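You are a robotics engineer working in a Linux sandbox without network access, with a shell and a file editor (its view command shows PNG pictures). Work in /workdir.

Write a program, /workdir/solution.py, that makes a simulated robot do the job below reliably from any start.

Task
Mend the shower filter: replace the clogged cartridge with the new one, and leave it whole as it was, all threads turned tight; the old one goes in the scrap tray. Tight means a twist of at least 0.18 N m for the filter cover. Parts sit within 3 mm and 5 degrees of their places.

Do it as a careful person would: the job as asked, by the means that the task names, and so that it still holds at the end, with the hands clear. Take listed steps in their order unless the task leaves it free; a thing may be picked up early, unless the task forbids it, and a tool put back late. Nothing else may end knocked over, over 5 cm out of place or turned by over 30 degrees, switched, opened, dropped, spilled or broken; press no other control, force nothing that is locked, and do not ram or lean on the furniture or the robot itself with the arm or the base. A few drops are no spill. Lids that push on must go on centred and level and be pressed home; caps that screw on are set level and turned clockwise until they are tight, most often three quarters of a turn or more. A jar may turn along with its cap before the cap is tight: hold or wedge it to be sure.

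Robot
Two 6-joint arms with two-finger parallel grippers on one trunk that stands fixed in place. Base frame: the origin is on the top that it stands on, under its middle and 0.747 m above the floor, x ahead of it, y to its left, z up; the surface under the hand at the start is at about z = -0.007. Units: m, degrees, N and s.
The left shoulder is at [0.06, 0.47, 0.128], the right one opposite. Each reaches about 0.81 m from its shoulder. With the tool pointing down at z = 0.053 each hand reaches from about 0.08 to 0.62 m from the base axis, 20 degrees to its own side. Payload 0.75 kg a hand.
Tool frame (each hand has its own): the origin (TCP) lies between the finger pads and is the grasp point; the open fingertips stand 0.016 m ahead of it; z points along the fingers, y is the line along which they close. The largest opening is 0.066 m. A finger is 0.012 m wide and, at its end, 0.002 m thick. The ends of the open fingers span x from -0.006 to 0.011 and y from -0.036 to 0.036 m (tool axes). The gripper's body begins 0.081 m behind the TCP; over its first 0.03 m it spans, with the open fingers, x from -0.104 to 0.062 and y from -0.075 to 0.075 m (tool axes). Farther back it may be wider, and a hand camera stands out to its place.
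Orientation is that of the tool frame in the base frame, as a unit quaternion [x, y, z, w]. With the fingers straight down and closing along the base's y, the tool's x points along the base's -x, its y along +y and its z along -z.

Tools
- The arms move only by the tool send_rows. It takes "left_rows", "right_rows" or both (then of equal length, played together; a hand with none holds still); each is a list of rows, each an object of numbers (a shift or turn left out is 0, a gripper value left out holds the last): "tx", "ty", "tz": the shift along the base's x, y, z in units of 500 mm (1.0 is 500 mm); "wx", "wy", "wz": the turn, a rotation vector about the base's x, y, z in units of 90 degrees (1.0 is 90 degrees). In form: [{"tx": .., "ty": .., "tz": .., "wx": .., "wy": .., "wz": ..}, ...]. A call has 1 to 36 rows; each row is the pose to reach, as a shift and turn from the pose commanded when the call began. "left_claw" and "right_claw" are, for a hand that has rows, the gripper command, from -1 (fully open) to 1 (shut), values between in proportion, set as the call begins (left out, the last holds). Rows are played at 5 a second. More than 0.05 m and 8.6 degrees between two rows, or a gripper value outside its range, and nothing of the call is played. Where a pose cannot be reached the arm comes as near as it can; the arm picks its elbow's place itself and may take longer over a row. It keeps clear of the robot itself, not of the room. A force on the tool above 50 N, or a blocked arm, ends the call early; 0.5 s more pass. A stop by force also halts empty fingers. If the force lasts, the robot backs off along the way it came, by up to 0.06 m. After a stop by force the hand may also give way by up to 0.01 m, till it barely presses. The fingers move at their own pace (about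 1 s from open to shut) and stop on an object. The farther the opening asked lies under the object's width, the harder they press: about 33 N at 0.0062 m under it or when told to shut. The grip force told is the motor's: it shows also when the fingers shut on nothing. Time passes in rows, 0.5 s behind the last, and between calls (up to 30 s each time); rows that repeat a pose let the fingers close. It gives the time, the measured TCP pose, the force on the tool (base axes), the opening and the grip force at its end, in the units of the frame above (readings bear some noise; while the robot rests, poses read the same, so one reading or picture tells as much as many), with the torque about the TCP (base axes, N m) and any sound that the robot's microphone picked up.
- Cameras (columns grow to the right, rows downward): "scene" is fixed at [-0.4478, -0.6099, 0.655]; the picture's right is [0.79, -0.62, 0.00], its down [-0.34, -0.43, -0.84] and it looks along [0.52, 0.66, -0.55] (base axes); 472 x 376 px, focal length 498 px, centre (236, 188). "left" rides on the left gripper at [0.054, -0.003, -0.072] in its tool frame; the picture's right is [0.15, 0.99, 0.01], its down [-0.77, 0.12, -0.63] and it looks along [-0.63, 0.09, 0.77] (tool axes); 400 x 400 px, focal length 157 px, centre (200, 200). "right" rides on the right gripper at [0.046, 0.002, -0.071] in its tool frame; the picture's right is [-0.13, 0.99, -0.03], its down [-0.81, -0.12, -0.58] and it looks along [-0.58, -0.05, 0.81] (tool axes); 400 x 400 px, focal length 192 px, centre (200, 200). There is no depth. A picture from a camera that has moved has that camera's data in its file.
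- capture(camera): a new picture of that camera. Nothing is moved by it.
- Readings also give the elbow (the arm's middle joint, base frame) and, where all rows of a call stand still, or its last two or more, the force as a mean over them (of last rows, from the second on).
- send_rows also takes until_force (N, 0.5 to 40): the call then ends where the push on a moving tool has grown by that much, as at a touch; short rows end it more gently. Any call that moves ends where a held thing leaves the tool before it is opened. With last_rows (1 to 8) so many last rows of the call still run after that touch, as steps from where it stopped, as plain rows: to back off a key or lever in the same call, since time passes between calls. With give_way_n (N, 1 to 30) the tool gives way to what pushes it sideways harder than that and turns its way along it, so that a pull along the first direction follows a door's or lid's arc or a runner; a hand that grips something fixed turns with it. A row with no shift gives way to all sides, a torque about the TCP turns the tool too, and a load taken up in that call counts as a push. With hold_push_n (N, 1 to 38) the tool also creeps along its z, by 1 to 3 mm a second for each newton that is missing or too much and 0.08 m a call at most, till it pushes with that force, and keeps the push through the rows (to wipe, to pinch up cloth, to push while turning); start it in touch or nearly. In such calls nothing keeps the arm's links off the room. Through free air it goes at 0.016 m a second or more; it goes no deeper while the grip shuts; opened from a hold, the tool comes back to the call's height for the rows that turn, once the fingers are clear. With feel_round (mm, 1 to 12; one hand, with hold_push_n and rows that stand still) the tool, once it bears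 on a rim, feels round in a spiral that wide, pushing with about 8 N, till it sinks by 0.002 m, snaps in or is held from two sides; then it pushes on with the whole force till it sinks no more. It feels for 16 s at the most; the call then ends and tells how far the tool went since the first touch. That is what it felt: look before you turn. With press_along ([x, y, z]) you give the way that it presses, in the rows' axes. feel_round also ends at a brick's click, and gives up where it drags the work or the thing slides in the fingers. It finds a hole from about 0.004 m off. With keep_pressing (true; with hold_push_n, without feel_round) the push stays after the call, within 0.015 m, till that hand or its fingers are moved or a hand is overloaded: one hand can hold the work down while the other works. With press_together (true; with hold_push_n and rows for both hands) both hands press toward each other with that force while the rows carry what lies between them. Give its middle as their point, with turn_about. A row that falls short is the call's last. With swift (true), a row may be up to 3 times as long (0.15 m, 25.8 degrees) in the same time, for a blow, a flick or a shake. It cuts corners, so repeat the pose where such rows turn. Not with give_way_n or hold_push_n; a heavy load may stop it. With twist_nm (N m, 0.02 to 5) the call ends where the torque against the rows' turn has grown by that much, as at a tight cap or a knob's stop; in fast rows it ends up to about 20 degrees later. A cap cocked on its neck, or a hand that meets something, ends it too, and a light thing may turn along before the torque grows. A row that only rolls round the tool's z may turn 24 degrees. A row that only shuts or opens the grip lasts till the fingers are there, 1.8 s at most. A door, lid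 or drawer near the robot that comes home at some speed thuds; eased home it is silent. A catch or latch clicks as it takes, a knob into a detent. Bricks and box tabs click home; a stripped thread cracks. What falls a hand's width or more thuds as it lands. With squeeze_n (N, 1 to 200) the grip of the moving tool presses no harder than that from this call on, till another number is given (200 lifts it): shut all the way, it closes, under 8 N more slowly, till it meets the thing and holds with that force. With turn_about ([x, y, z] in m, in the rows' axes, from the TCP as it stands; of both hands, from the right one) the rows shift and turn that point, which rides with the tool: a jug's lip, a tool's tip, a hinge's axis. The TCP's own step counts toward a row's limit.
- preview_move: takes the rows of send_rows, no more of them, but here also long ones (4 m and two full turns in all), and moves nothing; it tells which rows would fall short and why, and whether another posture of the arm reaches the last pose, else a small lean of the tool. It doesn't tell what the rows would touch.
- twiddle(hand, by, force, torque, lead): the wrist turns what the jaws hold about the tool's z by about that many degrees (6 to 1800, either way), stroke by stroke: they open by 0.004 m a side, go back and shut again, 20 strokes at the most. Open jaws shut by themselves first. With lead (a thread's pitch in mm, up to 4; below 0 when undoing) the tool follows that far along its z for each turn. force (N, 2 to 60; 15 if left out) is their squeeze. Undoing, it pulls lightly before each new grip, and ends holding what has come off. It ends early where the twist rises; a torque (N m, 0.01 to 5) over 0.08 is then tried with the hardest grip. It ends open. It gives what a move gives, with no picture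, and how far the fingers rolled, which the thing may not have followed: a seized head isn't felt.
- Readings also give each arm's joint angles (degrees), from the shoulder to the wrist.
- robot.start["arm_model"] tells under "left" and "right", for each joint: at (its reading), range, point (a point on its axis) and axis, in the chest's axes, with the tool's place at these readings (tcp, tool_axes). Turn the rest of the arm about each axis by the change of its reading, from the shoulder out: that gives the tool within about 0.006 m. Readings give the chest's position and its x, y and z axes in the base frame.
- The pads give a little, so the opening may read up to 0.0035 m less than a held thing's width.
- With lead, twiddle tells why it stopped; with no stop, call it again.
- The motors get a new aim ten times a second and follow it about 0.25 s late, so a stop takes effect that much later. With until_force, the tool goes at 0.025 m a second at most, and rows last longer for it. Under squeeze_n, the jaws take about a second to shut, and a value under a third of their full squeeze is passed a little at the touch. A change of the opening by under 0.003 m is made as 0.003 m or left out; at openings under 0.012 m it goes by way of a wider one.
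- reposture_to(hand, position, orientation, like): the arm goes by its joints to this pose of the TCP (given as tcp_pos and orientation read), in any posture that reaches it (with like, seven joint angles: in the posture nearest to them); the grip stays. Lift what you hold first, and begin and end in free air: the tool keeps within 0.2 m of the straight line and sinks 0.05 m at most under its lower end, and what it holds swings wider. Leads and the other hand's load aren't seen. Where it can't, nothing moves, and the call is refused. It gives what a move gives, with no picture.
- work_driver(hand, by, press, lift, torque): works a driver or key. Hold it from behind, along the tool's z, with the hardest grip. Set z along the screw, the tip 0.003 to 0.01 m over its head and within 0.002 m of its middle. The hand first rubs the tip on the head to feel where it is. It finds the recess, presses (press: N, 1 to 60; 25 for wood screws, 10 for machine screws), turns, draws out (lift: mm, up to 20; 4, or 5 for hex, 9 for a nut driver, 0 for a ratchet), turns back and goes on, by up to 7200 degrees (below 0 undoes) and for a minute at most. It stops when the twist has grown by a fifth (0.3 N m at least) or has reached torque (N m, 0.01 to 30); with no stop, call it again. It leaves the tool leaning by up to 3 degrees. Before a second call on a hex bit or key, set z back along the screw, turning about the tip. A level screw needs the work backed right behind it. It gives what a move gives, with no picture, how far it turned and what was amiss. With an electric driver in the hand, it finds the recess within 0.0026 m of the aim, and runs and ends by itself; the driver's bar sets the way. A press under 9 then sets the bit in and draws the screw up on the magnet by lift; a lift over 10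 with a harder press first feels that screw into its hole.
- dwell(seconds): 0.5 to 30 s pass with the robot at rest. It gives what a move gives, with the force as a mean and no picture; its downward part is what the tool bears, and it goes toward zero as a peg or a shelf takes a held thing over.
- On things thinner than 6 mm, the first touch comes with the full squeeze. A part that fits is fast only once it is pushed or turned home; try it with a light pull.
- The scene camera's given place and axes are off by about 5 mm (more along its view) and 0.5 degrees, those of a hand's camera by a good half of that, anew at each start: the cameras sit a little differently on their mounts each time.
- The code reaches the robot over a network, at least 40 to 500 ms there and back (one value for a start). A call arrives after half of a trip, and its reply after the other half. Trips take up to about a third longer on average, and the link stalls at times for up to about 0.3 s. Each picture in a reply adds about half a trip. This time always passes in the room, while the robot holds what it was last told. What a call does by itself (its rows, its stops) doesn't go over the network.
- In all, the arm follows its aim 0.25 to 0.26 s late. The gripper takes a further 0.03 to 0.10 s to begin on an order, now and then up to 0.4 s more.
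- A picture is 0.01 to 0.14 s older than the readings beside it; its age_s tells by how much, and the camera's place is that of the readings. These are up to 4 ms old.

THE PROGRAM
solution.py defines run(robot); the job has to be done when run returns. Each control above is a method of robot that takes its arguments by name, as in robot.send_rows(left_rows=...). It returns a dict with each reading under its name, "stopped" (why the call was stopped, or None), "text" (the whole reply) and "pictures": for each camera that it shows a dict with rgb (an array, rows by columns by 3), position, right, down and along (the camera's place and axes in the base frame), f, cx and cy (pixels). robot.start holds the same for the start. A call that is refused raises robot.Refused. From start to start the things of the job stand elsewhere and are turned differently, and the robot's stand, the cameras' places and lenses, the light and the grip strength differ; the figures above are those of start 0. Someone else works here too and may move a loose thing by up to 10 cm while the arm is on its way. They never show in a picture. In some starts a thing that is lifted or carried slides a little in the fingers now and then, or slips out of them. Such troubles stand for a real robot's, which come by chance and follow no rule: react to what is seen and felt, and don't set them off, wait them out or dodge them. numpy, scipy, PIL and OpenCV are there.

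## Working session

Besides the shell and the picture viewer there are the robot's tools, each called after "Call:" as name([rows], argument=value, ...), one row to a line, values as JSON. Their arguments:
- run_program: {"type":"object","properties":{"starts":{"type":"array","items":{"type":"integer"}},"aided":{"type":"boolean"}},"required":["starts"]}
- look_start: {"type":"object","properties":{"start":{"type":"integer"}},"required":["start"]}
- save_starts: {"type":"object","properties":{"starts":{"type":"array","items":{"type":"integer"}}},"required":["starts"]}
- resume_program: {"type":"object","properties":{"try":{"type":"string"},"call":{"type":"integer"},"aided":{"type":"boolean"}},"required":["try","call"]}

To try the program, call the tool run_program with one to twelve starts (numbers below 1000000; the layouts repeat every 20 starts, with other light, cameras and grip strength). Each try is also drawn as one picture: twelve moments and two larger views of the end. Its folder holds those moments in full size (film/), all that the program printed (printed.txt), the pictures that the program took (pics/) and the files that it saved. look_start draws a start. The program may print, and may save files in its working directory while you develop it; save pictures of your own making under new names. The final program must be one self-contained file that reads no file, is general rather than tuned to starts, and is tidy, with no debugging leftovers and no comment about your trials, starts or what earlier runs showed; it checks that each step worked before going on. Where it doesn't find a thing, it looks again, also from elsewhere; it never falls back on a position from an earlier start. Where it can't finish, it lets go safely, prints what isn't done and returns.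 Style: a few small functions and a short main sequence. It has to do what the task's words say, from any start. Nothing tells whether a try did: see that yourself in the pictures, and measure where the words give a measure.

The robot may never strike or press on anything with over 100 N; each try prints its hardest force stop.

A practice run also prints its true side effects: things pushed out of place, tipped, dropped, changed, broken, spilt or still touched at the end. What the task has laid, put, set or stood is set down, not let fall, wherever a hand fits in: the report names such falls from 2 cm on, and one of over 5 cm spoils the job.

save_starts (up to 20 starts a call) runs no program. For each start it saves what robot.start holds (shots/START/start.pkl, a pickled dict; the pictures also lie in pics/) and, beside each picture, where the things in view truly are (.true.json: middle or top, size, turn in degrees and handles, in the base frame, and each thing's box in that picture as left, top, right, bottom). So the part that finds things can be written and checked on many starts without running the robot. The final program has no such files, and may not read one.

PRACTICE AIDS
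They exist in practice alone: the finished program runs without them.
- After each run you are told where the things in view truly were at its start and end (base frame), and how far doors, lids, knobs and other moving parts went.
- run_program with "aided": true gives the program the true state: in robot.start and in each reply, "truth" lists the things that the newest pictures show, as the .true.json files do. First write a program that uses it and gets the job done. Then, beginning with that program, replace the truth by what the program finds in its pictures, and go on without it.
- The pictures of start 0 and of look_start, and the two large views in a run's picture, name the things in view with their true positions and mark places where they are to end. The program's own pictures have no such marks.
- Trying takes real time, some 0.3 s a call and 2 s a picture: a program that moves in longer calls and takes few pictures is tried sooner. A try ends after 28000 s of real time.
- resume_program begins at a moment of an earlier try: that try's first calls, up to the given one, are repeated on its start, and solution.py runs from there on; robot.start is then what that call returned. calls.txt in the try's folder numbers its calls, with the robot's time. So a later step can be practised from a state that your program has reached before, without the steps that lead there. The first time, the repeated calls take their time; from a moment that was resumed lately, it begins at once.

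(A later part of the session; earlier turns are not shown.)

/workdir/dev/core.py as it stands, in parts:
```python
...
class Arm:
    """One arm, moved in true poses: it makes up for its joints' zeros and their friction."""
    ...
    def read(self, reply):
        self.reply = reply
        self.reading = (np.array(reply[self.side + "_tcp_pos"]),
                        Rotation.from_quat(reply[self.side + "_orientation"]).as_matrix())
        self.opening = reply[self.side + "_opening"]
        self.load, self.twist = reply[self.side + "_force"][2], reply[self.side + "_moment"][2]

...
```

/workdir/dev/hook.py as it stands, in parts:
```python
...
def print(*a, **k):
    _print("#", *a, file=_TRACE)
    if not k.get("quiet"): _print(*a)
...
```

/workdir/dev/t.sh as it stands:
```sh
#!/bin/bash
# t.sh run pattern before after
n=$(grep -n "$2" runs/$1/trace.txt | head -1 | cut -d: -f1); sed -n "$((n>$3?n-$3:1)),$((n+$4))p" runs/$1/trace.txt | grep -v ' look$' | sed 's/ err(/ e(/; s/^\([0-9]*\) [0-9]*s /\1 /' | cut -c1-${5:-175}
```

```bash
cd /workdir; cat > dev/slides.py <<'E'
import sys,pickle,types,numpy as np
sys.path.insert(0,'dev')
from core import *
np.set_printoptions(linewidth=200,suppress=True,precision=0)
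for run in sys.argv[1:]:
    L=pickle.load(open(run+'/log.pkl','rb')); prev={}; pos={}
    arms={s:Arm(types.SimpleNamespace(start=L[0][4]),s) for s in ('left','right')}; held={}
    for e in L[1:]:
        if e[0]=='send':
            a=arms[e[2]]; a.read(e[4]); a.errors=e[7]
        for t in (e[8] if e[0]=='look' else e[4].get('truth')) or []:
            if t['name'] not in ('filter cover','new cartridge','clogged cartridge','scrap tray','leaflet'): continue
            n=t['name']; c=np.array(t['centre']); h=None
            for s,a in arms.items():
                p,ax=a.tool
                if 0.03<a.opening<0.063 and np.linalg.norm(c-p)<0.055: h=ax.T@(c-p)
            if h is not None and prev.get(n) is not None and np.linalg.norm(h-prev[n])>0.0025: print(run[5:],e[1],e[3],n,'slid',prev[n]*1000,'->',h*1000,'tilt',t['tilt'],'z',t['centre'][2])
            if h is None and n in pos and np.linalg.norm(c-pos[n])>0.008: print(run[5:],e[1],e[3],n,'LOST' if prev.get(n) is not None else 'moved',pos[n]*1000,'->',c*1000,'tilt',t['tilt'])
            prev[n]=h; pos[n]=c
E
python3 dev/slides.py runs/011_start* runs/012_start*; grep -h "turned" runs/012*/trace.txt | tr '\n' ' '; grep -h anchor runs/012*/trace.txt | awk '$1>5' | cut -c1-150
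```

```text
011_start1 43  filter cover slid [-9.  7. 23.] -> [ -0. -11.  23.] tilt 0 z 0.107
011_start1 43  clogged cartridge slid [-9.  7. 33.] -> [ -1. -11.  34.] tilt 0 z 0.096
011_start1 45  filter cover slid [  1. -11.  23.] -> [ 6.  8. 23.] tilt 0 z 0.108
011_start1 45  clogged cartridge slid [  1. -11.  34.] -> [ 6.  8. 35.] tilt 0 z 0.096
011_start1 56  filter cover slid [-9.  7. 23.] -> [  0. -10.  22.] tilt 0 z 0.11
011_start1 56  clogged cartridge slid [-9.  7. 35.] -> [  1. -11.  36.] tilt 0 z 0.096
011_start1 57  filter cover slid [  0. -10.  22.] -> [ 5.  9. 22.] tilt 0 z 0.113
011_start1 57  clogged cartridge slid [  1. -11.  36.] -> [ 6.  9. 39.] tilt 0 z 0.096
011_start1 60 creep clogged cartridge slid [ 5. 10. 41.] -> [ 5. 10. 47.] tilt 0 z 0.096
011_start1 62 creep clogged cartridge slid [ 5. 10. 48.] -> [ 5. 10. 52.] tilt 0 z 0.096
011_start1 65  filter cover slid [ 4. 10. 23.] -> [ 3. -7. 26.] tilt 1 z 0.216
011_start1 110  clogged cartridge slid [ 7.  7. 33.] -> [ 7.  5. 37.] tilt 1 z 0.143
011_start1 147 settle new cartridge slid [ 0. -7. 32.] -> [-10.  -3.  33.] tilt 1 z 0.145
011_start1 197 settle filter cover slid [ 1. -6. 27.] -> [ 2.  9. 25.] tilt 3 z 0.212
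011_start1 206 settle new cartridge slid [ 7.  7. 47.] -> [ 4. 10. 53.] tilt 0 z 0.096
011_start1 207 settle new cartridge slid [ 4. 10. 53.] -> [ 6.  9. 51.] tilt 0 z 0.096
011_start1 208 settle new cartridge slid [ 6.  9. 51.] -> [ 7.  8. 47.] tilt 0 z 0.096
011_start1 212 creep new cartridge slid [ 5. 10. 53.] -> [ 6.  9. 47.] tilt 0 z 0.096
011_start1 213 creep new cartridge slid [ 6.  9. 47.] -> [ 5. 10. 44.] tilt 0 z 0.096
011_start1 214 creep new cartridge slid [ 5. 10. 44.] -> [ 4. 10. 41.] tilt 0 z 0.096
011_start1 219  new cartridge slid [ 2. 10. 39.] -> [ 8. -1. 39.] tilt 0 z 0.096
011_start1 219  filter cover slid [ 3.  9. 24.] -> [ 8. -2. 25.] tilt 0 z 0.11
011_start1 220  new cartridge slid [ 8. -1. 39.] -> [  0. -11.  38.] tilt 0 z 0.096
011_start1 220  filter cover slid [ 8. -2. 25.] -> [ -1. -10.  25.] tilt 0 z 0.109
011_start1 221  new cartridge slid [  0. -11.  38.] -> [-12.  -6.  38.] tilt 0 z 0.096
011_start1 221  filter cover slid [ -1. -10.  25.] -> [-12.  -5.  25.] tilt 0 z 0.109
011_start1 222  new cartridge slid [-12.  -6.  38.] -> [-12.   7.  37.] tilt 0 z 0.096
011_start1 222  filter cover slid [-12.  -5.  25.] -> [-11.   7.  25.] tilt 0 z 0.108
011_start1 229  new cartridge slid [ 6. 10. 44.] -> [12. -2. 43.] tilt 0 z 0.096
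011_start1 229  filter cover slid [ 7.  9. 31.] -> [12. -3. 31.] tilt 0 z 0.108
011_start1 230  new cartridge slid [12. -2. 43.] -> [  5. -11.  43.] tilt 0 z 0.096
011_start1 230  filter cover slid [12. -3. 31.] -> [  3. -11.  31.] tilt 0 z 0.108
011_start1 231  new cartridge slid [  5. -11.  43.] -> [-7. -6. 42.] tilt 0 z 0.096
011_start1 231  filter cover slid [  3. -11.  31.] -> [-7. -5. 31.] tilt 0 z 0.107
011_start2 43  filter cover slid [ 7. -8. 29.] -> [ 1. 11. 29.] tilt 0 z 0.102
011_start2 43  clogged cartridge slid [ 7. -8. 38.] -> [ 1. 11. 39.] tilt 0 z 0.092
011_start2 45  filter cover slid [-0. 11. 28.] -> [-8. -7. 28.] tilt 0 z 0.104
011_start2 45  clogged cartridge slid [-1. 11. 39.] -> [-8. -7. 40.] tilt 0 z 0.092
011_start2 56  filter cover slid [ 7. -8. 27.] -> [ 1. 11. 28.] tilt 0 z 0.105
011_start2 56  clogged cartridge slid [ 7. -8. 39.] -> [ 1. 11. 41.] tilt 0 z 0.092
011_start2 58  filter cover slid [-0. 11. 28.] -> [-8. -6. 27.] tilt 0 z 0.108
011_start2 58  clogged cartridge slid [-0. 11. 41.] -> [-8. -7. 44.] tilt 0 z 0.092
011_start2 61 creep clogged cartridge slid [-6. -8. 45.] -> [-8. -9. 49.] tilt 0 z 0.092
011_start2 62 creep clogged cartridge slid [-8. -9. 49.] -> [-7. -8. 53.] tilt 0 z 0.092
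011_start2 66  filter cover slid [-6. -8. 28.] -> [-3.  7. 27.] tilt 1 z 0.214
011_start2 102 creep clogged cartridge slid [ 10. -14.  30.] -> [ 13. -14.  29.] tilt 4 z 0.122
011_start2 107  clogged cartridge slid [ 13. -14.  29.] -> [ 13. -11.  28.] tilt 8 z 0.148
011_start2 120 release clogged cartridge LOST [156. 226.  57.] -> [151. 239.  55.] tilt 0
011_start2 142 settle new cartridge slid [-1.  8. 31.] -> [10.  0. 32.] tilt 0 z 0.142
011_start2 190 settle filter cover slid [-1.  7. 26.] -> [-5. -7. 31.] tilt 1 z 0.2
011_start2 200  new cartridge slid [-10.  -7.  51.] -> [-11.   3.  47.] tilt 1 z 0.092
011_start2 200  filter cover slid [-5. -8. 31.] -> [-9.  3. 30.] tilt 2 z 0.109
011_start2 201  new cartridge slid [-11.   3.  47.] -> [ 1. 11. 44.] tilt 1 z 0.092
011_start2 201  filter cover slid [-9.  3. 30.] -> [ 1. 11. 30.] tilt 0 z 0.106
011_start2 202  new cartridge slid [ 1. 11. 44.] -> [10.  4. 44.] tilt 1 z 0.092
011_start2 202  filter cover slid [ 1. 11. 30.] -> [10.  4. 31.] tilt 0 z 0.105
011_start2 203  new cartridge slid [10.  4. 44.] -> [ 8. -8. 43.] tilt 1 z 0.092
011_start2 203  filter cover slid [10.  4. 31.] -> [ 8. -8. 31.] tilt 0 z 0.104
011_start2 209  new cartridge slid [-7. -8. 43.] -> [-10.   3.  43.] tilt 1 z 0.092
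011_start2 209  filter cover slid [-7. -8. 31.] -> [-10.   3.  31.] tilt 0 z 0.104
011_start2 210  new cartridge slid [-10.   3.  43.] -> [-0. 11. 42.] tilt 1 z 0.092
011_start2 210  filter cover slid [-10.   3.  31.] -> [-0. 10. 31.] tilt 0 z 0.103
011_start2 211  new cartridge slid [-0. 11. 42.] -> [10.  4. 41.] tilt 1 z 0.092
011_start2 211  filter cover slid [-0. 10. 31.] -> [10.  4. 30.] tilt 0 z 0.103
011_start2 212  new cartridge slid [10.  4. 41.] -> [ 7. -8. 41.] tilt 1 z 0.092
011_start2 212  filter cover slid [10.  4. 30.] -> [ 7. -8. 31.] tilt 0 z 0.102
011_start2 218  new cartridge slid [-6. -8. 41.] -> [-10.   3.  41.] tilt 1 z 0.092
011_start2 218  filter cover slid [-6. -8. 31.] -> [-9.  3. 32.] tilt 0 z 0.101
011_start2 219  new cartridge slid [-10.   3.  41.] -> [ 1. 11. 40.] tilt 1 z 0.092
011_start2 219  filter cover slid [-9.  3. 32.] -> [ 0. 11. 31.] tilt 0 z 0.101
011_start2 220  new cartridge slid [ 1. 11. 40.] -> [ 8.  8. 40.] tilt 1 z 0.092
011_start2 220  filter cover slid [ 0. 11. 31.] -> [ 7.  8. 32.] tilt 0 z 0.1
011_start9 49  filter cover slid [11. -3. 30.] -> [-4.  9. 30.] tilt 0 z 0.1
011_start9 49  clogged cartridge slid [11. -3. 39.] -> [-4.  9. 40.] tilt 0 z 0.09
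011_start9 51  filter cover slid [-5.  9. 30.] -> [ -1. -10.  31.] tilt 0 z 0.101
011_start9 51  clogged cartridge slid [-5.  9. 40.] -> [ -1. -10.  42.] tilt 0 z 0.09
011_start9 62  filter cover slid [ 9. -3. 31.] -> [-6.  9. 31.] tilt 0 z 0.102
011_start9 62  clogged cartridge slid [ 9. -3. 42.] -> [-6.  9. 43.] tilt 0 z 0.09
011_start9 63  filter cover slid [-6.  9. 31.] -> [ -3. -10.  31.] tilt 0 z 0.103
011_start9 63  clogged cartridge slid [-6.  9. 43.] -> [ -3. -10.  44.] tilt 0 z 0.09
011_start9 74  filter cover slid [10. -3. 30.] -> [-5.  9. 31.] tilt 0 z 0.105
011_start9 74  clogged cartridge slid [10. -3. 44.] -> [-5.  9. 46.] tilt 0 z 0.09
011_start9 75  filter cover slid [-5.  9. 31.] -> [ -1. -10.  31.] tilt 0 z 0.108
011_start9 75  clogged cartridge slid [-5.  9. 46.] -> [-2. -9. 49.] tilt 0 z 0.09
011_start9 82  filter cover slid [ -0. -11.  31.] -> [-3.  1. 30.] tilt 0 z 0.214
011_start9 122  clogged cartridge slid [ 3. -5. 33.] -> [ 2. -6. 30.] tilt 2 z 0.129
011_start9 123  clogged cartridge slid [ 2. -6. 30.] -> [ 4. -4. 33.] tilt 8 z 0.148
011_start9 137 release clogged cartridge LOST [246. 260.  54.] -> [237. 271.  52.] tilt 0
011_start9 159 settle new cartridge slid [-8.  3. 35.] -> [ 7.  6. 36.] tilt 0 z 0.137
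011_start9 216 settle filter cover slid [ 1.  0. 33.] -> [  4. -11.  34.] tilt 3 z 0.201
011_start9 224 settle filter cover slid [  5. -11.  34.] -> [  2. -10.  30.] tilt 9 z 0.117
011_start9 235  filter cover slid [  4. -10.  29.] -> [-5. -2. 30.] tilt 5 z 0.116
011_start9 236  filter cover slid [-5. -2. 30.] -> [-2.  9. 30.] tilt 4 z 0.117
011_start9 237  filter cover slid [-2.  9. 30.] -> [11.  9. 30.] tilt 4 z 0.118
011_start9 238  filter cover slid [11.  9. 30.] -> [16. -2. 29.] tilt 5 z 0.119
011_start9 240 release filter cover LOST [174. -16. 119.] -> [175. -20. 105.] tilt 0
011_start9 248  filter cover slid [ 4.  9. 54.] -> [ 7. -3. 54.] tilt 0 z 0.103
012_start0 48  filter cover slid [-0.  1. 24.] -> [-3. -0. 24.] tilt 0 z 0.101
012_start0 48  clogged cartridge slid [-0.  1. 35.] -> [-3. -0. 36.] tilt 0 z 0.089
012_start0 49  filter cover slid [-3. -0. 24.] -> [ 0. -1. 24.] tilt 0 z 0.102
012_start0 49  clogged cartridge slid [-3. -0. 36.] -> [ 0. -1. 37.] tilt 0 z 0.089
012_start0 57  filter cover slid [ 0.  2. 24.] -> [-2. -0. 24.] tilt 0 z 0.103
012_start0 57  clogged cartridge slid [ 0.  2. 37.] -> [-2. -0. 38.] tilt 0 z 0.089
012_start0 58  filter cover slid [-2. -0. 24.] -> [ 1. -0. 24.] tilt 0 z 0.108
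012_start0 58  clogged cartridge slid [-2. -0. 38.] -> [ 1. -0. 43.] tilt 0 z 0.089
012_start0 59  clogged cartridge slid [ 1. -0. 43.] -> [ 1. -0. 50.] tilt 0 z 0.089
012_start0 63  filter cover slid [ 1. -0. 24.] -> [-1. -3. 30.] tilt 2 z 0.205
012_start0 97  clogged cartridge slid [-0. -4. 39.] -> [-2. -0. 37.] tilt 0 z 0.143
012_start0 131 settle new cartridge slid [-0. -3. 31.] -> [-1.  2. 38.] tilt 1 z 0.132
012_start0 170 settle filter cover moved [ 192. -242.   43.] -> [ 149. -307.   43.] tilt 0
012_start0 187 settle filter cover slid [ 1. -2. 31.] -> [ 5. -1. 37.] tilt 0 z 0.19
012_start0 188 settle filter cover slid [ 5. -1. 37.] -> [-2.  1. 37.] tilt 18 z 0.187
012_start0 206  filter cover slid [-5.  3. 38.] -> [-8.  2. 38.] tilt 26 z 0.11
012_start0 211  filter cover moved [149. -67. 112.] -> [216. -13.  23.] tilt 91
012_start11 45  filter cover slid [ 5. -4. 19.] -> [-1.  7. 20.] tilt 0 z 0.091
012_start11 45  clogged cartridge slid [ 5. -4. 28.] -> [-1.  7. 30.] tilt 0 z 0.081
012_start11 46  filter cover slid [-1.  7. 20.] -> [-3. -6. 19.] tilt 0 z 0.093
012_start11 46  clogged cartridge slid [-1.  7. 30.] -> [-3. -6. 31.] tilt 0 z 0.081
012_start11 54  filter cover slid [ 5. -5. 19.] -> [-2.  7. 19.] tilt 0 z 0.094
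012_start11 54  clogged cartridge slid [ 5. -5. 31.] -> [-2.  7. 32.] tilt 0 z 0.081
012_start11 55  filter cover slid [-2.  7. 19.] -> [-4. -6. 19.] tilt 1 z 0.097
012_start11 55  clogged cartridge slid [-2.  7. 32.] -> [-4. -5. 35.] tilt 0 z 0.081
012_start11 56  clogged cartridge slid [-4. -5. 35.] -> [-4. -6. 40.] tilt 0 z 0.081
012_start11 57  clogged cartridge slid [-4. -6. 40.] -> [-4. -6. 49.] tilt 0 z 0.081
012_start11 60  filter cover slid [-5. -7. 19.] -> [-1.  3. 23.] tilt 0 z 0.199
012_start11 126 settle new cartridge slid [-1.  5. 25.] -> [ 6.  1. 24.] tilt 1 z 0.129
012_start11 172 settle filter cover slid [-1.  2. 21.] -> [-4. -7. 18.] tilt 1 z 0.193
012_start11 176 lower new cartridge slid [-3. -6. 45.] -> [-4. -6. 42.] tilt 0 z 0.081
012_start11 177 lower new cartridge slid [-4. -6. 42.] -> [-3. -6. 39.] tilt 0 z 0.081
012_start11 180 lower new cartridge slid [-3. -6. 35.] -> [-3. -6. 32.] tilt 0 z 0.081
012_start11 184  new cartridge slid [-3. -6. 32.] -> [-7.  1. 31.] tilt 0 z 0.081
012_start11 184  filter cover slid [-3. -6. 19.] -> [-7.  1. 19.] tilt 0 z 0.093
012_start11 185  new cartridge slid [-7.  1. 31.] -> [-1.  6. 30.] tilt 0 z 0.081
012_start11 185  filter cover slid [-7.  1. 19.] -> [-1.  7. 18.] tilt 0 z 0.093
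012_start11 186  new cartridge slid [-1.  6. 30.] -> [ 6.  4. 30.] tilt 0 z 0.081
012_start11 186  filter cover slid [-1.  7. 18.] -> [ 6.  4. 19.] tilt 0 z 0.092
012_start11 187  new cartridge slid [ 6.  4. 30.] -> [ 6. -4. 29.] tilt 0 z 0.081
012_start11 187  filter cover slid [ 6.  4. 19.] -> [ 6. -4. 18.] tilt 0 z 0.092
012_start11 193  new cartridge slid [-5. -6. 30.] -> [-9.  1. 29.] tilt 0 z 0.081
012_start11 193  filter cover slid [-5. -6. 19.] -> [-8.  1. 19.] tilt 0 z 0.091
012_start11 194  new cartridge slid [-9.  1. 29.] -> [-3.  7. 28.] tilt 0 z 0.081
012_start11 194  filter cover slid [-8.  1. 19.] -> [-3.  7. 18.] tilt 0 z 0.091
012_start11 195  new cartridge slid [-3.  7. 28.] -> [ 4.  4. 28.] tilt 0 z 0.081
012_start11 195  filter cover slid [-3.  7. 18.] -> [ 4.  4. 19.] tilt 0 z 0.09
012_start11 196  new cartridge slid [ 4.  4. 28.] -> [ 4. -4. 27.] tilt 0 z 0.081
012_start11 196  filter cover slid [ 4.  4. 19.] -> [ 4. -4. 18.] tilt 0 z 0.09
012_start11 202  new cartridge slid [-4. -6. 27.] -> [-8.  1. 26.] tilt 0 z 0.081
012_start11 202  filter cover slid [-4. -6. 18.] -> [-8.  1. 18.] tilt 0 z 0.089
012_start11 204  new cartridge slid [-8.  1. 26.] -> [-6.  4. 26.] tilt 0 z 0.081
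012_start11 204  filter cover slid [-8.  1. 18.] -> [-6.  4. 18.] tilt 0 z 0.089
012_start12 46  filter cover slid [-3.  3. 21.] -> [ 1. -4. 21.] tilt 0 z 0.094
012_start12 46  clogged cartridge slid [-3.  3. 31.] -> [ 1. -4. 32.] tilt 0 z 0.083
012_start12 47  filter cover slid [ 1. -4. 21.] -> [ 3.  4. 21.] tilt 0 z 0.095
012_start12 47  clogged cartridge slid [ 1. -4. 32.] -> [ 3.  4. 33.] tilt 0 z 0.083
012_start12 55  filter cover slid [-3.  3. 21.] -> [ 1. -4. 22.] tilt 0 z 0.096
012_start12 55  clogged cartridge slid [-3.  3. 33.] -> [ 1. -4. 35.] tilt 0 z 0.083
012_start12 56  filter cover slid [ 1. -4. 22.] -> [ 3.  4. 22.] tilt 0 z 0.1
012_start12 56  clogged cartridge slid [ 1. -4. 35.] -> [ 3.  4. 39.] tilt 0 z 0.083
012_start12 57  filter cover slid [ 3.  4. 22.] -> [ 3.  4. 29.] tilt 0 z 0.099
012_start12 57  clogged cartridge slid [ 3.  4. 39.] -> [ 3.  4. 45.] tilt 0 z 0.083
012_start12 58  clogged cartridge slid [ 3.  4. 45.] -> [ 3.  4. 54.] tilt 0 z 0.083
012_start12 61  filter cover slid [ 1.  3. 29.] -> [ 3. -4. 32.] tilt 1 z 0.194
012_start12 93  clogged cartridge slid [  5. -10.  25.] -> [ 7. -8. 27.] tilt 2 z 0.15
012_start12 134 settle new cartridge slid [ 0. -4. 27.] -> [-5. -1. 26.] tilt 0 z 0.133
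012_start12 171 settle filter cover moved [  27. -255.   39.] -> [  87. -208.   39.] tilt 0
012_start12 187 settle filter cover slid [ 0. -5. 31.] -> [-1.  4. 29.] tilt 1 z 0.187
012_start12 194  new cartridge slid [ 3.  4. 50.] -> [ 5. -1. 47.] tilt 0 z 0.083
012_start12 194  filter cover slid [-0.  4. 29.] -> [ 2. -1. 29.] tilt 3 z 0.101
012_start12 195  new cartridge slid [ 5. -1. 47.] -> [-2. -4. 43.] tilt 0 z 0.083
012_start12 195  filter cover slid [ 2. -1. 29.] -> [-2. -4. 29.] tilt 0 z 0.097
012_start12 196  new cartridge slid [-2. -4. 43.] -> [-6. -2. 43.] tilt 0 z 0.083
012_start12 196  filter cover slid [-2. -4. 29.] -> [-6. -2. 29.] tilt 0 z 0.097
012_start12 197  new cartridge slid [-6. -2. 43.] -> [-6.  3. 42.] tilt 0 z 0.083
012_start12 197  filter cover slid [-6. -2. 29.] -> [-6.  3. 29.] tilt 0 z 0.096
012_start12 203  new cartridge slid [ 3.  4. 42.] -> [ 5. -1. 42.] tilt 0 z 0.083
012_start12 203  filter cover slid [ 3.  4. 29.] -> [ 5. -1. 30.] tilt 0 z 0.095
012_start12 204  new cartridge slid [ 5. -1. 42.] -> [ 2. -4. 41.] tilt 0 z 0.083
012_start12 204  filter cover slid [ 5. -1. 30.] -> [ 2. -4. 29.] tilt 0 z 0.095
012_start12 205  new cartridge slid [ 2. -4. 41.] -> [-3. -2. 41.] tilt 0 z 0.083
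012_start12 205  filter cover slid [ 2. -4. 29.] -> [-3. -2. 30.] tilt 0 z 0.094
< truncated lines 182-322 >
...36.] -> [ 4.  7. 42.] tilt 0 z 0.082
012_start6 67  clogged cartridge slid [ 4.  7. 42.] -> [ 4.  7. 53.] tilt 0 z 0.082
012_start6 70  filter cover slid [ 4.  6. 15.] -> [ 1. -5. 18.] tilt 1 z 0.203
012_start6 142 settle new cartridge slid [-0. -8. 22.] -> [-9. -0. 23.] tilt 5 z 0.134
012_start6 168 release new cartridge LOST [ 253. -114.  107.] -> [391. -49.  13.] tilt 90
012_start6 193 settle filter cover slid [ 1. -5. 17.] -> [ 4.  7. 16.] tilt 1 z 0.2
012_start6 201 settle clogged cartridge slid [ 4.  6. 40.] -> [ 3.  7. 43.] tilt 3 z 0.083
012_start6 202 settle clogged cartridge slid [ 3.  7. 43.] -> [ 4.  5. 44.] tilt 3 z 0.083
012_start6 203 settle clogged cartridge slid [ 4.  5. 44.] -> [ 4.  8. 45.] tilt 3 z 0.083
012_start6 204 settle clogged cartridge slid [ 4.  8. 45.] -> [ 4.  7. 41.] tilt 3 z 0.083
012_start6 207 lower clogged cartridge slid [ 3.  7. 43.] -> [ 4.  6. 38.] tilt 3 z 0.083
012_start6 212  filter cover slid [ 5.  7. 15.] -> [ 7. -4. 15.] tilt 3 z 0.103
012_start6 212  clogged cartridge slid [ 3.  6. 35.] -> [ 7. -2. 35.] tilt 3 z 0.083
012_start6 213  filter cover slid [ 7. -4. 15.] -> [-1. -9. 15.] tilt 1 z 0.101
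012_start6 213  clogged cartridge slid [ 7. -2. 35.] -> [-1. -9. 33.] tilt 3 z 0.083
012_start6 214  filter cover slid [-1. -9. 15.] -> [-9. -3. 15.] tilt 1 z 0.099
012_start6 214  clogged cartridge slid [-1. -9. 33.] -> [-10.  -3.  31.] tilt 3 z 0.083
012_start6 215  filter cover slid [-9. -3. 15.] -> [-7.  7. 15.] tilt 2 z 0.098
012_start6 215  clogged cartridge slid [-10.  -3.  31.] -> [-8.  6. 30.] tilt 3 z 0.083
012_start6 221  filter cover slid [10.  6. 16.] -> [12. -3. 17.] tilt 0 z 0.096
012_start6 221  clogged cartridge slid [ 9.  6. 30.] -> [12. -3. 30.] tilt 3 z 0.083
012_start6 222  filter cover slid [12. -3. 17.] -> [ 4. -8. 17.] tilt 0 z 0.095
012_start6 222  clogged cartridge slid [12. -3. 30.] -> [ 5. -7. 29.] tilt 3 z 0.083
012_start6 223  filter cover slid [ 4. -8. 17.] -> [-3. -3. 17.] tilt 0 z 0.095
012_start6 223  clogged cartridge slid [ 5. -7. 29.] -> [-2. -3. 29.] tilt 3 z 0.083
012_start6 224  filter cover slid [-3. -3. 17.] -> [-0.  6. 17.] tilt 0 z 0.094
012_start6 224  clogged cartridge slid [-2. -3. 29.] -> [-0.  5. 28.] tilt 3 z 0.083
012_start6 230  filter cover slid [ 6.  6. 18.] -> [ 8. -3. 17.] tilt 0 z 0.095
012_start6 230  clogged cartridge slid [ 5.  6. 30.] -> [ 7. -2. 29.] tilt 3 z 0.083
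012_start6 231  filter cover slid [ 8. -3. 17.] -> [ 1. -8. 18.] tilt 0 z 0.094
012_start6 231  clogged cartridge slid [ 7. -2. 29.] -> [ 1. -7. 29.] tilt 3 z 0.083
012_start6 232  filter cover slid [ 1. -8. 18.] -> [-7. -2. 17.] tilt 0 z 0.094
012_start6 232  clogged cartridge slid [ 1. -7. 29.] -> [-6. -2. 28.] tilt 3 z 0.083
012_start6 233  filter cover slid [-7. -2. 17.] -> [-4.  7. 18.] tilt 0 z 0.093
012_start6 233  clogged cartridge slid [-6. -2. 28.] -> [-4.  6. 28.] tilt 3 z 0.083
012_start6 239  filter cover slid [ 5.  6. 20.] -> [ 7. -3. 19.] tilt 0 z 0.094
012_start6 239  clogged cartridge slid [ 4.  6. 31.] -> [ 6. -2. 30.] tilt 3 z 0.083
012_start6 240  filter cover slid [ 7. -3. 19.] -> [-1. -8. 20.] tilt 0 z 0.093
012_start6 240  clogged cartridge slid [ 6. -2. 30.] -> [-1. -7. 30.] tilt 3 z 0.083
012_start6 241  filter cover slid [-1. -8. 20.] -> [-8. -2. 19.] tilt 0 z 0.093
012_start6 241  clogged cartridge slid [-1. -7. 30.] -> [-7. -3. 29.] tilt 3 z 0.083
012_start6 242  filter cover slid [-8. -2. 19.] -> [-5.  6. 19.] tilt 0 z 0.092
012_start6 242  clogged cartridge slid [-7. -3. 29.] -> [-5.  5. 28.] tilt 3 z 0.083
012_start6 248  filter cover slid [ 4.  6. 20.] -> [ 6. -3. 20.] tilt 0 z 0.093
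012_start6 248  clogged cartridge slid [ 3.  6. 30.] -> [ 6. -2. 30.] tilt 3 z 0.083
012_start6 249  filter cover slid [ 6. -3. 20.] -> [-1. -8. 20.] tilt 0 z 0.092
012_start6 249  clogged cartridge slid [ 6. -2. 30.] -> [-1. -7. 29.] tilt 3 z 0.083
012_start6 250  filter cover slid [-1. -8. 20.] -> [-9. -3. 21.] tilt 0 z 0.091
012_start6 250  clogged cartridge slid [-1. -7. 29.] -> [-8. -3. 29.] tilt 3 z 0.083
012_start6 251  filter cover slid [-9. -3. 21.] -> [-6.  6. 20.] tilt 0 z 0.091
012_start6 251  clogged cartridge slid [-8. -3. 29.] -> [-6.  5. 28.] tilt 3 z 0.083
012_start7 46  filter cover slid [-3.  6. 24.] -> [ 1. -8. 24.] tilt 0 z 0.097
012_start7 46  clogged cartridge slid [-3.  6. 34.] -> [ 1. -8. 35.] tilt 0 z 0.086
012_start7 47  filter cover slid [ 1. -8. 24.] -> [ 7.  6. 24.] tilt 0 z 0.098
012_start7 47  clogged cartridge slid [ 1. -8. 35.] -> [ 7.  6. 36.] tilt 0 z 0.086
012_start7 55  filter cover slid [-5.  6. 25.] -> [-1. -8. 24.] tilt 0 z 0.1
012_start7 55  clogged cartridge slid [-5.  6. 37.] -> [-1. -8. 38.] tilt 0 z 0.086
012_start7 56  filter cover slid [-1. -8. 24.] -> [ 4.  5. 25.] tilt 0 z 0.106
012_start7 56  clogged cartridge slid [-1. -8. 38.] -> [ 4.  6. 45.] tilt 0 z 0.086
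012_start7 57  clogged cartridge slid [ 4.  6. 45.] -> [ 4.  6. 52.] tilt 0 z 0.086
012_start7 61  filter cover slid [ 4.  5. 25.] -> [-0. -6. 26.] tilt 2 z 0.207
012_start7 99  clogged cartridge slid [ 9. -7. 29.] -> [11. -5. 31.] tilt 3 z 0.146
012_start7 134 settle new cartridge slid [-2. -6. 30.] -> [-8.  1. 31.] tilt 0 z 0.136
012_start7 180 settle filter cover slid [-1. -6. 26.] -> [ 4.  6. 26.] tilt 0 z 0.197
012_start7 184 lower new cartridge slid [ 7.  5. 50.] -> [ 5.  5. 47.] tilt 0 z 0.086
012_start7 185 lower new cartridge slid [ 5.  5. 47.] -> [ 4.  5. 44.] tilt 0 z 0.086
012_start7 186 lower new cartridge slid [ 4.  5. 44.] -> [ 5.  5. 41.] tilt 0 z 0.086
012_start7 190  new cartridge slid [ 4.  6. 40.] -> [ 6. -3. 39.] tilt 0 z 0.086
012_start7 190  filter cover slid [ 4.  6. 26.] -> [ 6. -3. 26.] tilt 0 z 0.099
012_start7 191  new cartridge slid [ 6. -3. 39.] -> [-2. -8. 38.] tilt 0 z 0.086
012_start7 191  filter cover slid [ 6. -3. 26.] -> [-2. -8. 25.] tilt 0 z 0.099
012_start7 192  new cartridge slid [-2. -8. 38.] -> [-9. -2. 38.] tilt 0 z 0.086
012_start7 192  filter cover slid [-2. -8. 25.] -> [-9. -2. 26.] tilt 0 z 0.098
012_start7 193  new cartridge slid [-9. -2. 38.] -> [-6.  6. 37.] tilt 0 z 0.086
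012_start7 193  filter cover slid [-9. -2. 26.] -> [-6.  6. 25.] tilt 0 z 0.098
012_start7 199  new cartridge slid [ 5.  6. 37.] -> [ 7. -3. 37.] tilt 0 z 0.086
012_start7 199  filter cover slid [ 5.  6. 25.] -> [ 7. -3. 26.] tilt 0 z 0.097
012_start7 200  new cartridge slid [ 7. -3. 37.] -> [-1. -8. 36.] tilt 0 z 0.086
012_start7 200  filter cover slid [ 7. -3. 26.] -> [-1. -8. 25.] tilt 0 z 0.097
012_start7 201  new cartridge slid [-1. -8. 36.] -> [-8. -2. 36.] tilt 0 z 0.086
012_start7 201  filter cover slid [-1. -8. 25.] -> [-8. -2. 26.] tilt 0 z 0.096
012_start7 202  new cartridge slid [-8. -2. 36.] -> [-5.  6. 35.] tilt 0 z 0.086
012_start7 202  filter cover slid [-8. -2. 26.] -> [-5.  6. 26.] tilt 0 z 0.095
012_start7 208  new cartridge slid [ 5.  6. 35.] -> [ 7. -3. 34.] tilt 0 z 0.086
012_start7 208  filter cover slid [ 5.  6. 26.] -> [ 7. -3. 25.] tilt 0 z 0.095
012_start7 210  new cartridge slid [ 7. -3. 34.] -> [ 4. -6. 34.] tilt 0 z 0.086
012_start7 210  filter cover slid [ 7. -3. 25.] -> [ 4. -6. 25.] tilt 0 z 0.095
012_start8 47  filter cover slid [ 0.  4. 25.] -> [-3. -2. 25.] tilt 0 z 0.094
012_start8 47  clogged cartridge slid [ 0.  4. 34.] -> [-3. -3. 35.] tilt 0 z 0.084
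012_start8 48  filter cover slid [-3. -2. 25.] -> [ 3. -0. 25.] tilt 0 z 0.095
012_start8 48  clogged cartridge slid [-3. -3. 35.] -> [ 4.  0. 36.] tilt 0 z 0.084
012_start8 56  filter cover slid [ 1.  4. 26.] -> [-2. -2. 26.] tilt 0 z 0.096
012_start8 56  clogged cartridge slid [ 1.  4. 37.] -> [-2. -3. 38.] tilt 0 z 0.084
012_start8 57  filter cover slid [-2. -2. 26.] -> [ 4. -0. 26.] tilt 0 z 0.097
012_start8 57  clogged cartridge slid [-2. -3. 38.] -> [ 5.  0. 39.] tilt 0 z 0.084
012_start8 65  filter cover slid [ 1.  4. 27.] -> [-3. -2. 27.] tilt 0 z 0.098
012_start8 65  clogged cartridge slid [ 1.  4. 40.] -> [-3. -3. 41.] tilt 0 z 0.084
012_start8 66  filter cover slid [-3. -2. 27.] -> [ 4.  0. 27.] tilt 1 z 0.102
012_start8 66  clogged cartridge slid [-3. -3. 41.] -> [ 5.  1. 45.] tilt 0 z 0.084
012_start8 67  clogged cartridge slid [ 5.  1. 45.] -> [ 5.  1. 50.] tilt 0 z 0.084
012_start8 71  filter cover slid [ 3. -1. 26.] -> [-1. -3. 29.] tilt 1 z 0.207
012_start8 143 settle new cartridge slid [-2. -3. 29.] -> [-1.  3. 30.] tilt 0 z 0.133
012_start8 190 settle filter cover slid [-3. -3. 28.] -> [ 2. -0. 26.] tilt 2 z 0.196
012_start8 194 lower new cartridge slid [ 3. -0. 53.] -> [ 4. -1. 49.] tilt 0 z 0.084
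012_start8 199  new cartridge slid [ 3. -1. 47.] -> [-1. -3. 46.] tilt 0 z 0.084
012_start8 199  filter cover slid [ 2.  1. 26.] -> [-1. -4. 27.] tilt 1 z 0.103
012_start8 200  new cartridge slid [-1. -3. 46.] -> [-5. -2. 41.] tilt 0 z 0.084
012_start8 200  filter cover slid [-1. -4. 27.] -> [-5. -3. 26.] tilt 0 z 0.099
012_start8 201  new cartridge slid [-5. -2. 41.] -> [-5.  2. 40.] tilt 0 z 0.084
012_start8 201  filter cover slid [-5. -3. 26.] -> [-6.  2. 26.] tilt 0 z 0.098
012_start8 202  new cartridge slid [-5.  2. 40.] -> [-1.  3. 39.] tilt 0 z 0.084
012_start8 202  filter cover slid [-6.  2. 26.] -> [-1.  3. 26.] tilt 0 z 0.097
012_start8 208  new cartridge slid [ 3. -0. 40.] -> [ 1. -4. 39.] tilt 0 z 0.084
012_start8 208  filter cover slid [ 4.  0. 27.] -> [ 1. -4. 26.] tilt 0 z 0.097
012_start8 209  new cartridge slid [ 1. -4. 39.] -> [-3. -2. 38.] tilt 0 z 0.084
012_start8 209  filter cover slid [ 1. -4. 26.] -> [-3. -3. 26.] tilt 0 z 0.096
012_start8 210  new cartridge slid [-3. -2. 38.] -> [-3.  2. 37.] tilt 0 z 0.084
012_start8 210  filter cover slid [-3. -3. 26.] -> [-4.  2. 25.] tilt 0 z 0.096
012_start8 211  new cartridge slid [-3.  2. 37.] -> [ 0.  4. 37.] tilt 0 z 0.084
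012_start8 211  filter cover slid [-4.  2. 25.] -> [ 0.  4. 26.] tilt 0 z 0.095
012_start8 217  new cartridge slid [ 3. -0. 36.] -> [ 1. -3. 35.] tilt 0 z 0.084
012_start8 217  filter cover slid [ 4.  0. 25.] -> [ 1. -3. 24.] tilt 0 z 0.095
012_start8 218  new cartridge slid [ 1. -3. 35.] -> [-3. -2. 34.] tilt 0 z 0.084
012_start8 218  filter cover slid [ 1. -3. 24.] -> [-3. -3. 24.] tilt 0 z 0.094
012_start8 219  new cartridge slid [-3. -2. 34.] -> [-3.  2. 34.] tilt 0 z 0.084
012_start8 219  filter cover slid [-3. -3. 24.] -> [-3.  2. 25.] tilt 0 z 0.093
012_start8 220  new cartridge slid [-3.  2. 34.] -> [ 0.  4. 33.] tilt 0 z 0.084
012_start8 220  filter cover slid [-3.  2. 25.] -> [ 0.  4. 24.] tilt 0 z 0.093
012_start9 47  filter cover slid [10. -3. 31.] -> [-5.  9. 32.] tilt 0 z 0.1
012_start9 47  clogged cartridge slid [10. -3. 40.] -> [-5.  9. 42.] tilt 0 z 0.09
012_start9 48  filter cover slid [-5.  9. 32.] -> [ -1. -10.  32.] tilt 0 z 0.101
012_start9 48  clogged cartridge slid [-5.  9. 42.] -> [ -1. -10.  43.] tilt 0 z 0.09
012_start9 56  filter cover slid [10. -3. 31.] -> [-5.  9. 31.] tilt 0 z 0.102
012_start9 56  clogged cartridge slid [10. -3. 42.] -> [-5.  9. 43.] tilt 0 z 0.09
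012_start9 57  filter cover slid [-5.  9. 31.] -> [ -1. -10.  31.] tilt 0 z 0.104
012_start9 57  clogged cartridge slid [-5.  9. 43.] -> [ -1. -10.  45.] tilt 0 z 0.09
012_start9 65  filter cover slid [11. -3. 31.] -> [-4.  9. 31.] tilt 0 z 0.105
012_start9 65  clogged cartridge slid [11. -3. 45.] -> [-4.  9. 46.] tilt 0 z 0.09
012_start9 66  filter cover slid [-4.  9. 31.] -> [  0. -10.  32.] tilt 1 z 0.11
012_start9 66  clogged cartridge slid [-4.  9. 46.] -> [ -1. -10.  52.] tilt 0 z 0.09
012_start9 71  filter cover slid [  1. -11.  31.] -> [-2.  0. 30.] tilt 0 z 0.215
012_start9 142  new cartridge LOST [ 158. -275.   48.] -> [ 157. -273.  114.] tilt 0
012_start9 144 settle new cartridge moved [ 157. -273.  115.] -> [175. -21. 113.] tilt 1
012_start9 191 settle filter cover slid [-8.  1. 30.] -> [ -5. -11.  32.] tilt 1 z 0.201
012_start9 206  new cartridge slid [ -2. -11.  53.] -> [-10.  -2.  53.] tilt 0 z 0.09
012_start9 206  filter cover slid [ -6. -10.  32.] -> [-15.  -2.  32.] tilt 0 z 0.111
012_start9 207  new cartridge slid [-10.  -2.  53.] -> [-7.  8. 51.] tilt 0 z 0.09
012_start9 207  filter cover slid [-15.  -2.  32.] -> [-10.   9.  32.] tilt 2 z 0.109
012_start9 208  new cartridge slid [-7.  8. 51.] -> [ 2.  8. 50.] tilt 0 z 0.09
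012_start9 208  filter cover slid [-10.   9.  32.] -> [ 2.  9. 32.] tilt 1 z 0.108
012_start9 209  new cartridge slid [ 2.  8. 50.] -> [ 7. -3. 49.] tilt 0 z 0.09
012_start9 209  filter cover slid [ 2.  9. 32.] -> [ 7. -3. 32.] tilt 1 z 0.107
012_start9 215  new cartridge slid [ -0. -10.  49.] -> [-9. -2. 49.] tilt 0 z 0.09
012_start9 215  filter cover slid [  0. -11.  34.] -> [-9. -2. 34.] tilt 0 z 0.105
012_start9 216  new cartridge slid [-9. -2. 49.] -> [-5.  8. 48.] tilt 0 z 0.09
012_start9 216  filter cover slid [-9. -2. 34.] -> [-5.  8. 34.] tilt 0 z 0.104
012_start9 217  new cartridge slid [-5.  8. 48.] -> [ 6.  8. 48.] tilt 0 z 0.09
012_start9 217  filter cover slid [-5.  8. 34.] -> [ 7.  8. 35.] tilt 0 z 0.103
012_start9 218  new cartridge slid [ 6.  8. 48.] -> [10. -3. 47.] tilt 0 z 0.09
012_start9 218  filter cover slid [ 7.  8. 35.] -> [10. -3. 34.] tilt 0 z 0.103
012_start9 224  new cartridge slid [ -0. -10.  48.] -> [-9. -2. 47.] tilt 0 z 0.09
012_start9 224  filter cover slid [ -0. -10.  35.] -> [-9. -2. 35.] tilt 0 z 0.102
012_start9 225  new cartridge slid [-9. -2. 47.] -> [-4.  8. 47.] tilt 0 z 0.09
012_start9 225  filter cover slid [-9. -2. 35.] -> [-5.  8. 35.] tilt 0 z 0.102
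012_start9 226  new cartridge slid [-4.  8. 47.] -> [ 7.  8. 46.] tilt 0 z 0.09
012_start9 226  filter cover slid [-5.  8. 35.] -> [ 7.  8. 35.] tilt 0 z 0.101
012_start9 227  new cartridge slid [ 7.  8. 46.] -> [11. -3. 46.] tilt 0 z 0.09
012_start9 227  filter cover slid [ 7.  8. 35.] -> [10. -3. 36.] tilt 0 z 0.1
012_start9 233  new cartridge slid [ -1. -10.  46.] -> [-9. -2. 45.] tilt 0 z 0.09
012_start9 233  filter cover slid [ -1. -10.  36.] -> [-9. -2. 35.] tilt 0 z 0.1
012_start9 234  new cartridge slid [-9. -2. 45.] -> [-5.  8. 44.] tilt 0 z 0.09
012_start9 234  filter cover slid [-9. -2. 35.] -> [-5.  9. 35.] tilt 0 z 0.099
012_start9 236  new cartridge slid [-5.  8. 44.] -> [ 6.  8. 44.] tilt 0 z 0.09
012_start9 236  filter cover slid [-5.  9. 35.] -> [ 6.  8. 35.] tilt 0 z 0.099
# turned 6.712462076633841 # turned 657.1590269617597 # turned 738.0040528653262 # turned 587.1457988165427 # turned 1015.1278246762503 # turned 604.741062528625 # turned 1120.4703905464698 # turned 658.6300585030077 # turned 844.4928097532166 # turned 1042.9153002964217 199 r anchor moved [ 0.   0.2 -0.1] 
205 r anchor moved [-0.3  0.4  0.1] 
203 r anchor moved [-0.  0.  0.] 
214 r anchor moved [0. 0. 0.] 
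167 r anchor moved [-0.1  0.   0. ] 
232 r anchor moved [0. 0. 0.] 
222 r anchor moved [0.  0.1 0. ] 
216 r anchor moved [-0.  -0.   0.1] 
99 l anchor moved [ 0.  0. -0.] 
209 r anchor moved [ 0.1  0.  -0. ] 
226 r anchor moved [0.  0.  0.1] 
161 r anchor moved [ 0.1 -0.   0. ] 
235 r anchor moved [-0.1  0.  -0. ] 
```

```bash
cd /workdir && cat > dev/slides.py <<'E'
import sys,pickle,types,numpy as np
sys.path.insert(0,'dev')
from core import *
for run in sys.argv[1:]:
    L=pickle.load(open(run+'/log.pkl','rb')); prev={}; pos={}; out=[]
    arms={s:Arm(types.SimpleNamespace(start=L[0][4]),s) for s in ('left','right')}
    for e in L[1:]:
        if e[0]=='send':
            a=arms[e[2]]; a.read(e[4]); a.errors=e[7]
        for t in (e[8] if e[0]=='look' else e[4].get('truth')) or []:
            n={'filter cover':'cov','new cartridge':'new','clogged cartridge':'old','scrap tray':'tray','leaflet':'leaf'}.get(t['name'])
            if not n: continue
            c=np.array(t['centre']); h=None
            for s,a in arms.items():
                p,ax=a.tool
                if ((0.047<a.opening<0.063) if n=='cov' else (0.03<a.opening<0.046)) and np.linalg.norm(c-p)<0.075: h=(np.linalg.norm(c-p)*0+(p-c)[2]*1000,t['tilt'])
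            q=prev.get(n)
            if h and q and (abs(h[0]-q[0])>3.5 or abs(h[1]-q[1])>3): out.append('%d %s slid %.0f>%.0f t%d>%d'%(e[1],n,q[0],h[0],q[1],h[1]))
            if h is None and n in pos and np.linalg.norm(c-pos[n])>0.008: out.append('%d %s %s %.0fmm t%d'%(e[1],n,'LOST' if q else 'moved',np.linalg.norm(c-pos[n])*1000,t['tilt']))
            prev[n]=h; pos[n]=c
    print(run[5:],'; '.join(out[:10]))
E
python3 dev/slides.py runs/011_start* runs/012_start*; dev/t.sh 012_start6 "# left bore" 8 14 230; dev/t.sh 012_start0 "^185 " 0 4; dev/t.sh 012_start9 "^139 " 0 6
```

```text
011_start1 
011_start2 102 old slid 31>32 t0>4; 105 old slid 32>32 t5>9; 120 old LOST 14mm t0; 190 cov slid 25>31 t0>1
011_start9 123 old slid 30>33 t2>8; 137 old LOST 14mm t0; 224 cov slid 34>30 t2>9; 240 cov LOST 15mm t0
012_start0 63 cov slid 24>30 t1>2; 131 new slid 31>38 t1>1; 170 cov moved 78mm t0; 187 cov slid 31>37 t1>0; 188 cov slid 37>37 t0>18; 206 cov slid 38>38 t21>26; 211 cov moved 124mm t91
012_start11 60 cov slid 19>23 t1>0; 99 tray slid 74>69 t0>0
012_start12 57 cov slid 22>29 t0>0; 171 cov moved 76mm t0
012_start3 148 new slid 39>44 t0>1
012_start4 107 tray slid 74>69 t0>0; 109 tray slid 65>62 t0>0
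012_start5 63 cov slid 29>34 t0>2; 94 old slid 30>31 t0>4; 109 old LOST 11mm t0
012_start6 142 new slid 22>23 t0>5; 154 old slid 50>54 t4>4; 168 new LOST 179mm t90; 200 cov slid 16>15 t1>5
012_start7 
012_start8 
012_start9 142 new slid 35>62 t0>0
87 l settle at(187.4,-2.1,247.6 r-0) e(0.0,-2.1,0.6,-0.1,0.2,-0.0) F(-2,10,-3) Mz-0.04 op65.9
89 l settle at(202.5,-57.8,186.7 r-35) e(-0.6,0.1,-0.3,-0.1,-0.1,0.2) F(-3,11,-3) Mz-0.03 op65.9
91 l settle at(204.8,-67.7,177.2 r0) e(-0.9,-0.2,0.2,-0.2,-0.1,0.3) F(-3,11,-2) Mz-0.01 op65.9
# left 0.5087336244541485 [-0.  -0.3  0.3  0.5 -0.2  0.9] [0.7 0.2 0.1]
# left bore [204.5 -81.5 111. ] 0.46009016 20.0
93 l settle at(204.5,-79.5,139.4 r-0) e(0.0,2.0,-1.6,0.0,0.0,-0.3) F(0,-0,4) Mz0.00 op65.9
94 l settle at(204.9,-81.7,139.2 r-0) e(0.4,-0.2,-1.8,0.4,-0.1,-0.1) F(-2,14,-4) Mz0.01 op65.9
96 l settle at(204.4,-80.9,90.6 r0) e(-0.1,0.6,-0.4,0.4,-0.0,0.3) F(1,-1,4) Mz0.02 op65.9
97 l grip at(216.0,-78.4,89.4 r1) e(11.5,3.1,-1.6,0.4,-0.6,0.6) F(0,8,0) Mz0.03 op24.3
99 l anchor moved [ 0.  0. -0.] 
100 l  at(214.2,-75.7,96.1 r0) e(9.7,5.8,-14.9,1.3,-0.1,0.1) F(1,-9,1) Mz-0.01 op0.0 old(221,-103,83 y-56 t4) STOP stopped in row 6 (left hand): the held thing left the tool; the commanded pose is now the measured one
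101 l  at(204.7,-82.4,130.8 r-0) e(0.2,-0.9,-0.2,0.0,0.0,-0.3) F(1,-4,-5) Mz0.02 op0.0
102 l  at(203.8,-81.3,151.1 r0) e(-0.7,0.2,0.1,-0.1,0.2,0.0) F(2,-3,-5) Mz0.05 op0.0
# pull
104 l  at(100.6,187.1,178.5 r-1) e(-0.4,-0.9,-1.5,-0.1,0.1,-0.5) F(2,-7,1) Mz0.01 op0.0
185 r  at(147.1,-308.6,235.0 r1) e(-1.2,-1.2,-0.9,-0.1,0.2,0.6) F(-3,-3,-6) Mz-0.04 op56.2 cov(148,-310,203 y162 t1)
186 r  look cov(148,-310,204 y162 t1)
187 r settle at(107.1,-103.7,227.2 r-113) e(8.1,-50.2,1.3,-0.1,0.0,27.3) F(-0,-9,-5) Mz-0.02 op56.0 cov(112,-101,190 y-64 t0)
188 r settle at(134.4,-67.9,224.1 r-143) e(35.4,-14.4,-1.8,-2.9,-2.4,-3.0) F(10,-26,-2) Mz0.36 op56.9 new(99,-50,90 y-69 t4) cov(135,-72,187 y-34 t18)
189 r settle at(135.5,-66.4,224.1 r-144) e(36.5,-12.9,-1.8,-2.6,-2.5,-3.7) F(10,-22,4) Mz0.41 op56.9 cov(136,-71,187 y-33 t19)
139 r settle at(157.8,-281.9,82.9 r-0) e(0.2,-0.1,-0.1,0.1,0.2,-0.0) F(3,8,0) Mz0.06 op65.6
140 r grip at(158.0,-282.1,82.9 r0) e(0.4,-0.3,-0.1,0.1,0.1,0.3) F(4,6,1) Mz0.00 op40.5
142 r  at(156.3,-281.2,175.7 r1) e(-1.4,0.6,-1.3,-0.1,0.0,0.9) F(0,2,-7) Mz-0.04 op40.5 new(157,-273,114 y-63 t0)
143 r  look new(157,-273,115 y-63 t0)
144 r settle at(181.5,-28.0,177.0 r90) e(0.0,0.0,-0.0,0.3,-0.1,0.3) F(-2,-11,-5) Mz0.01 op40.6 new(175,-21,113 y-141 t1)
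145 r  look new(175,-20,113 y-141 t1)
```

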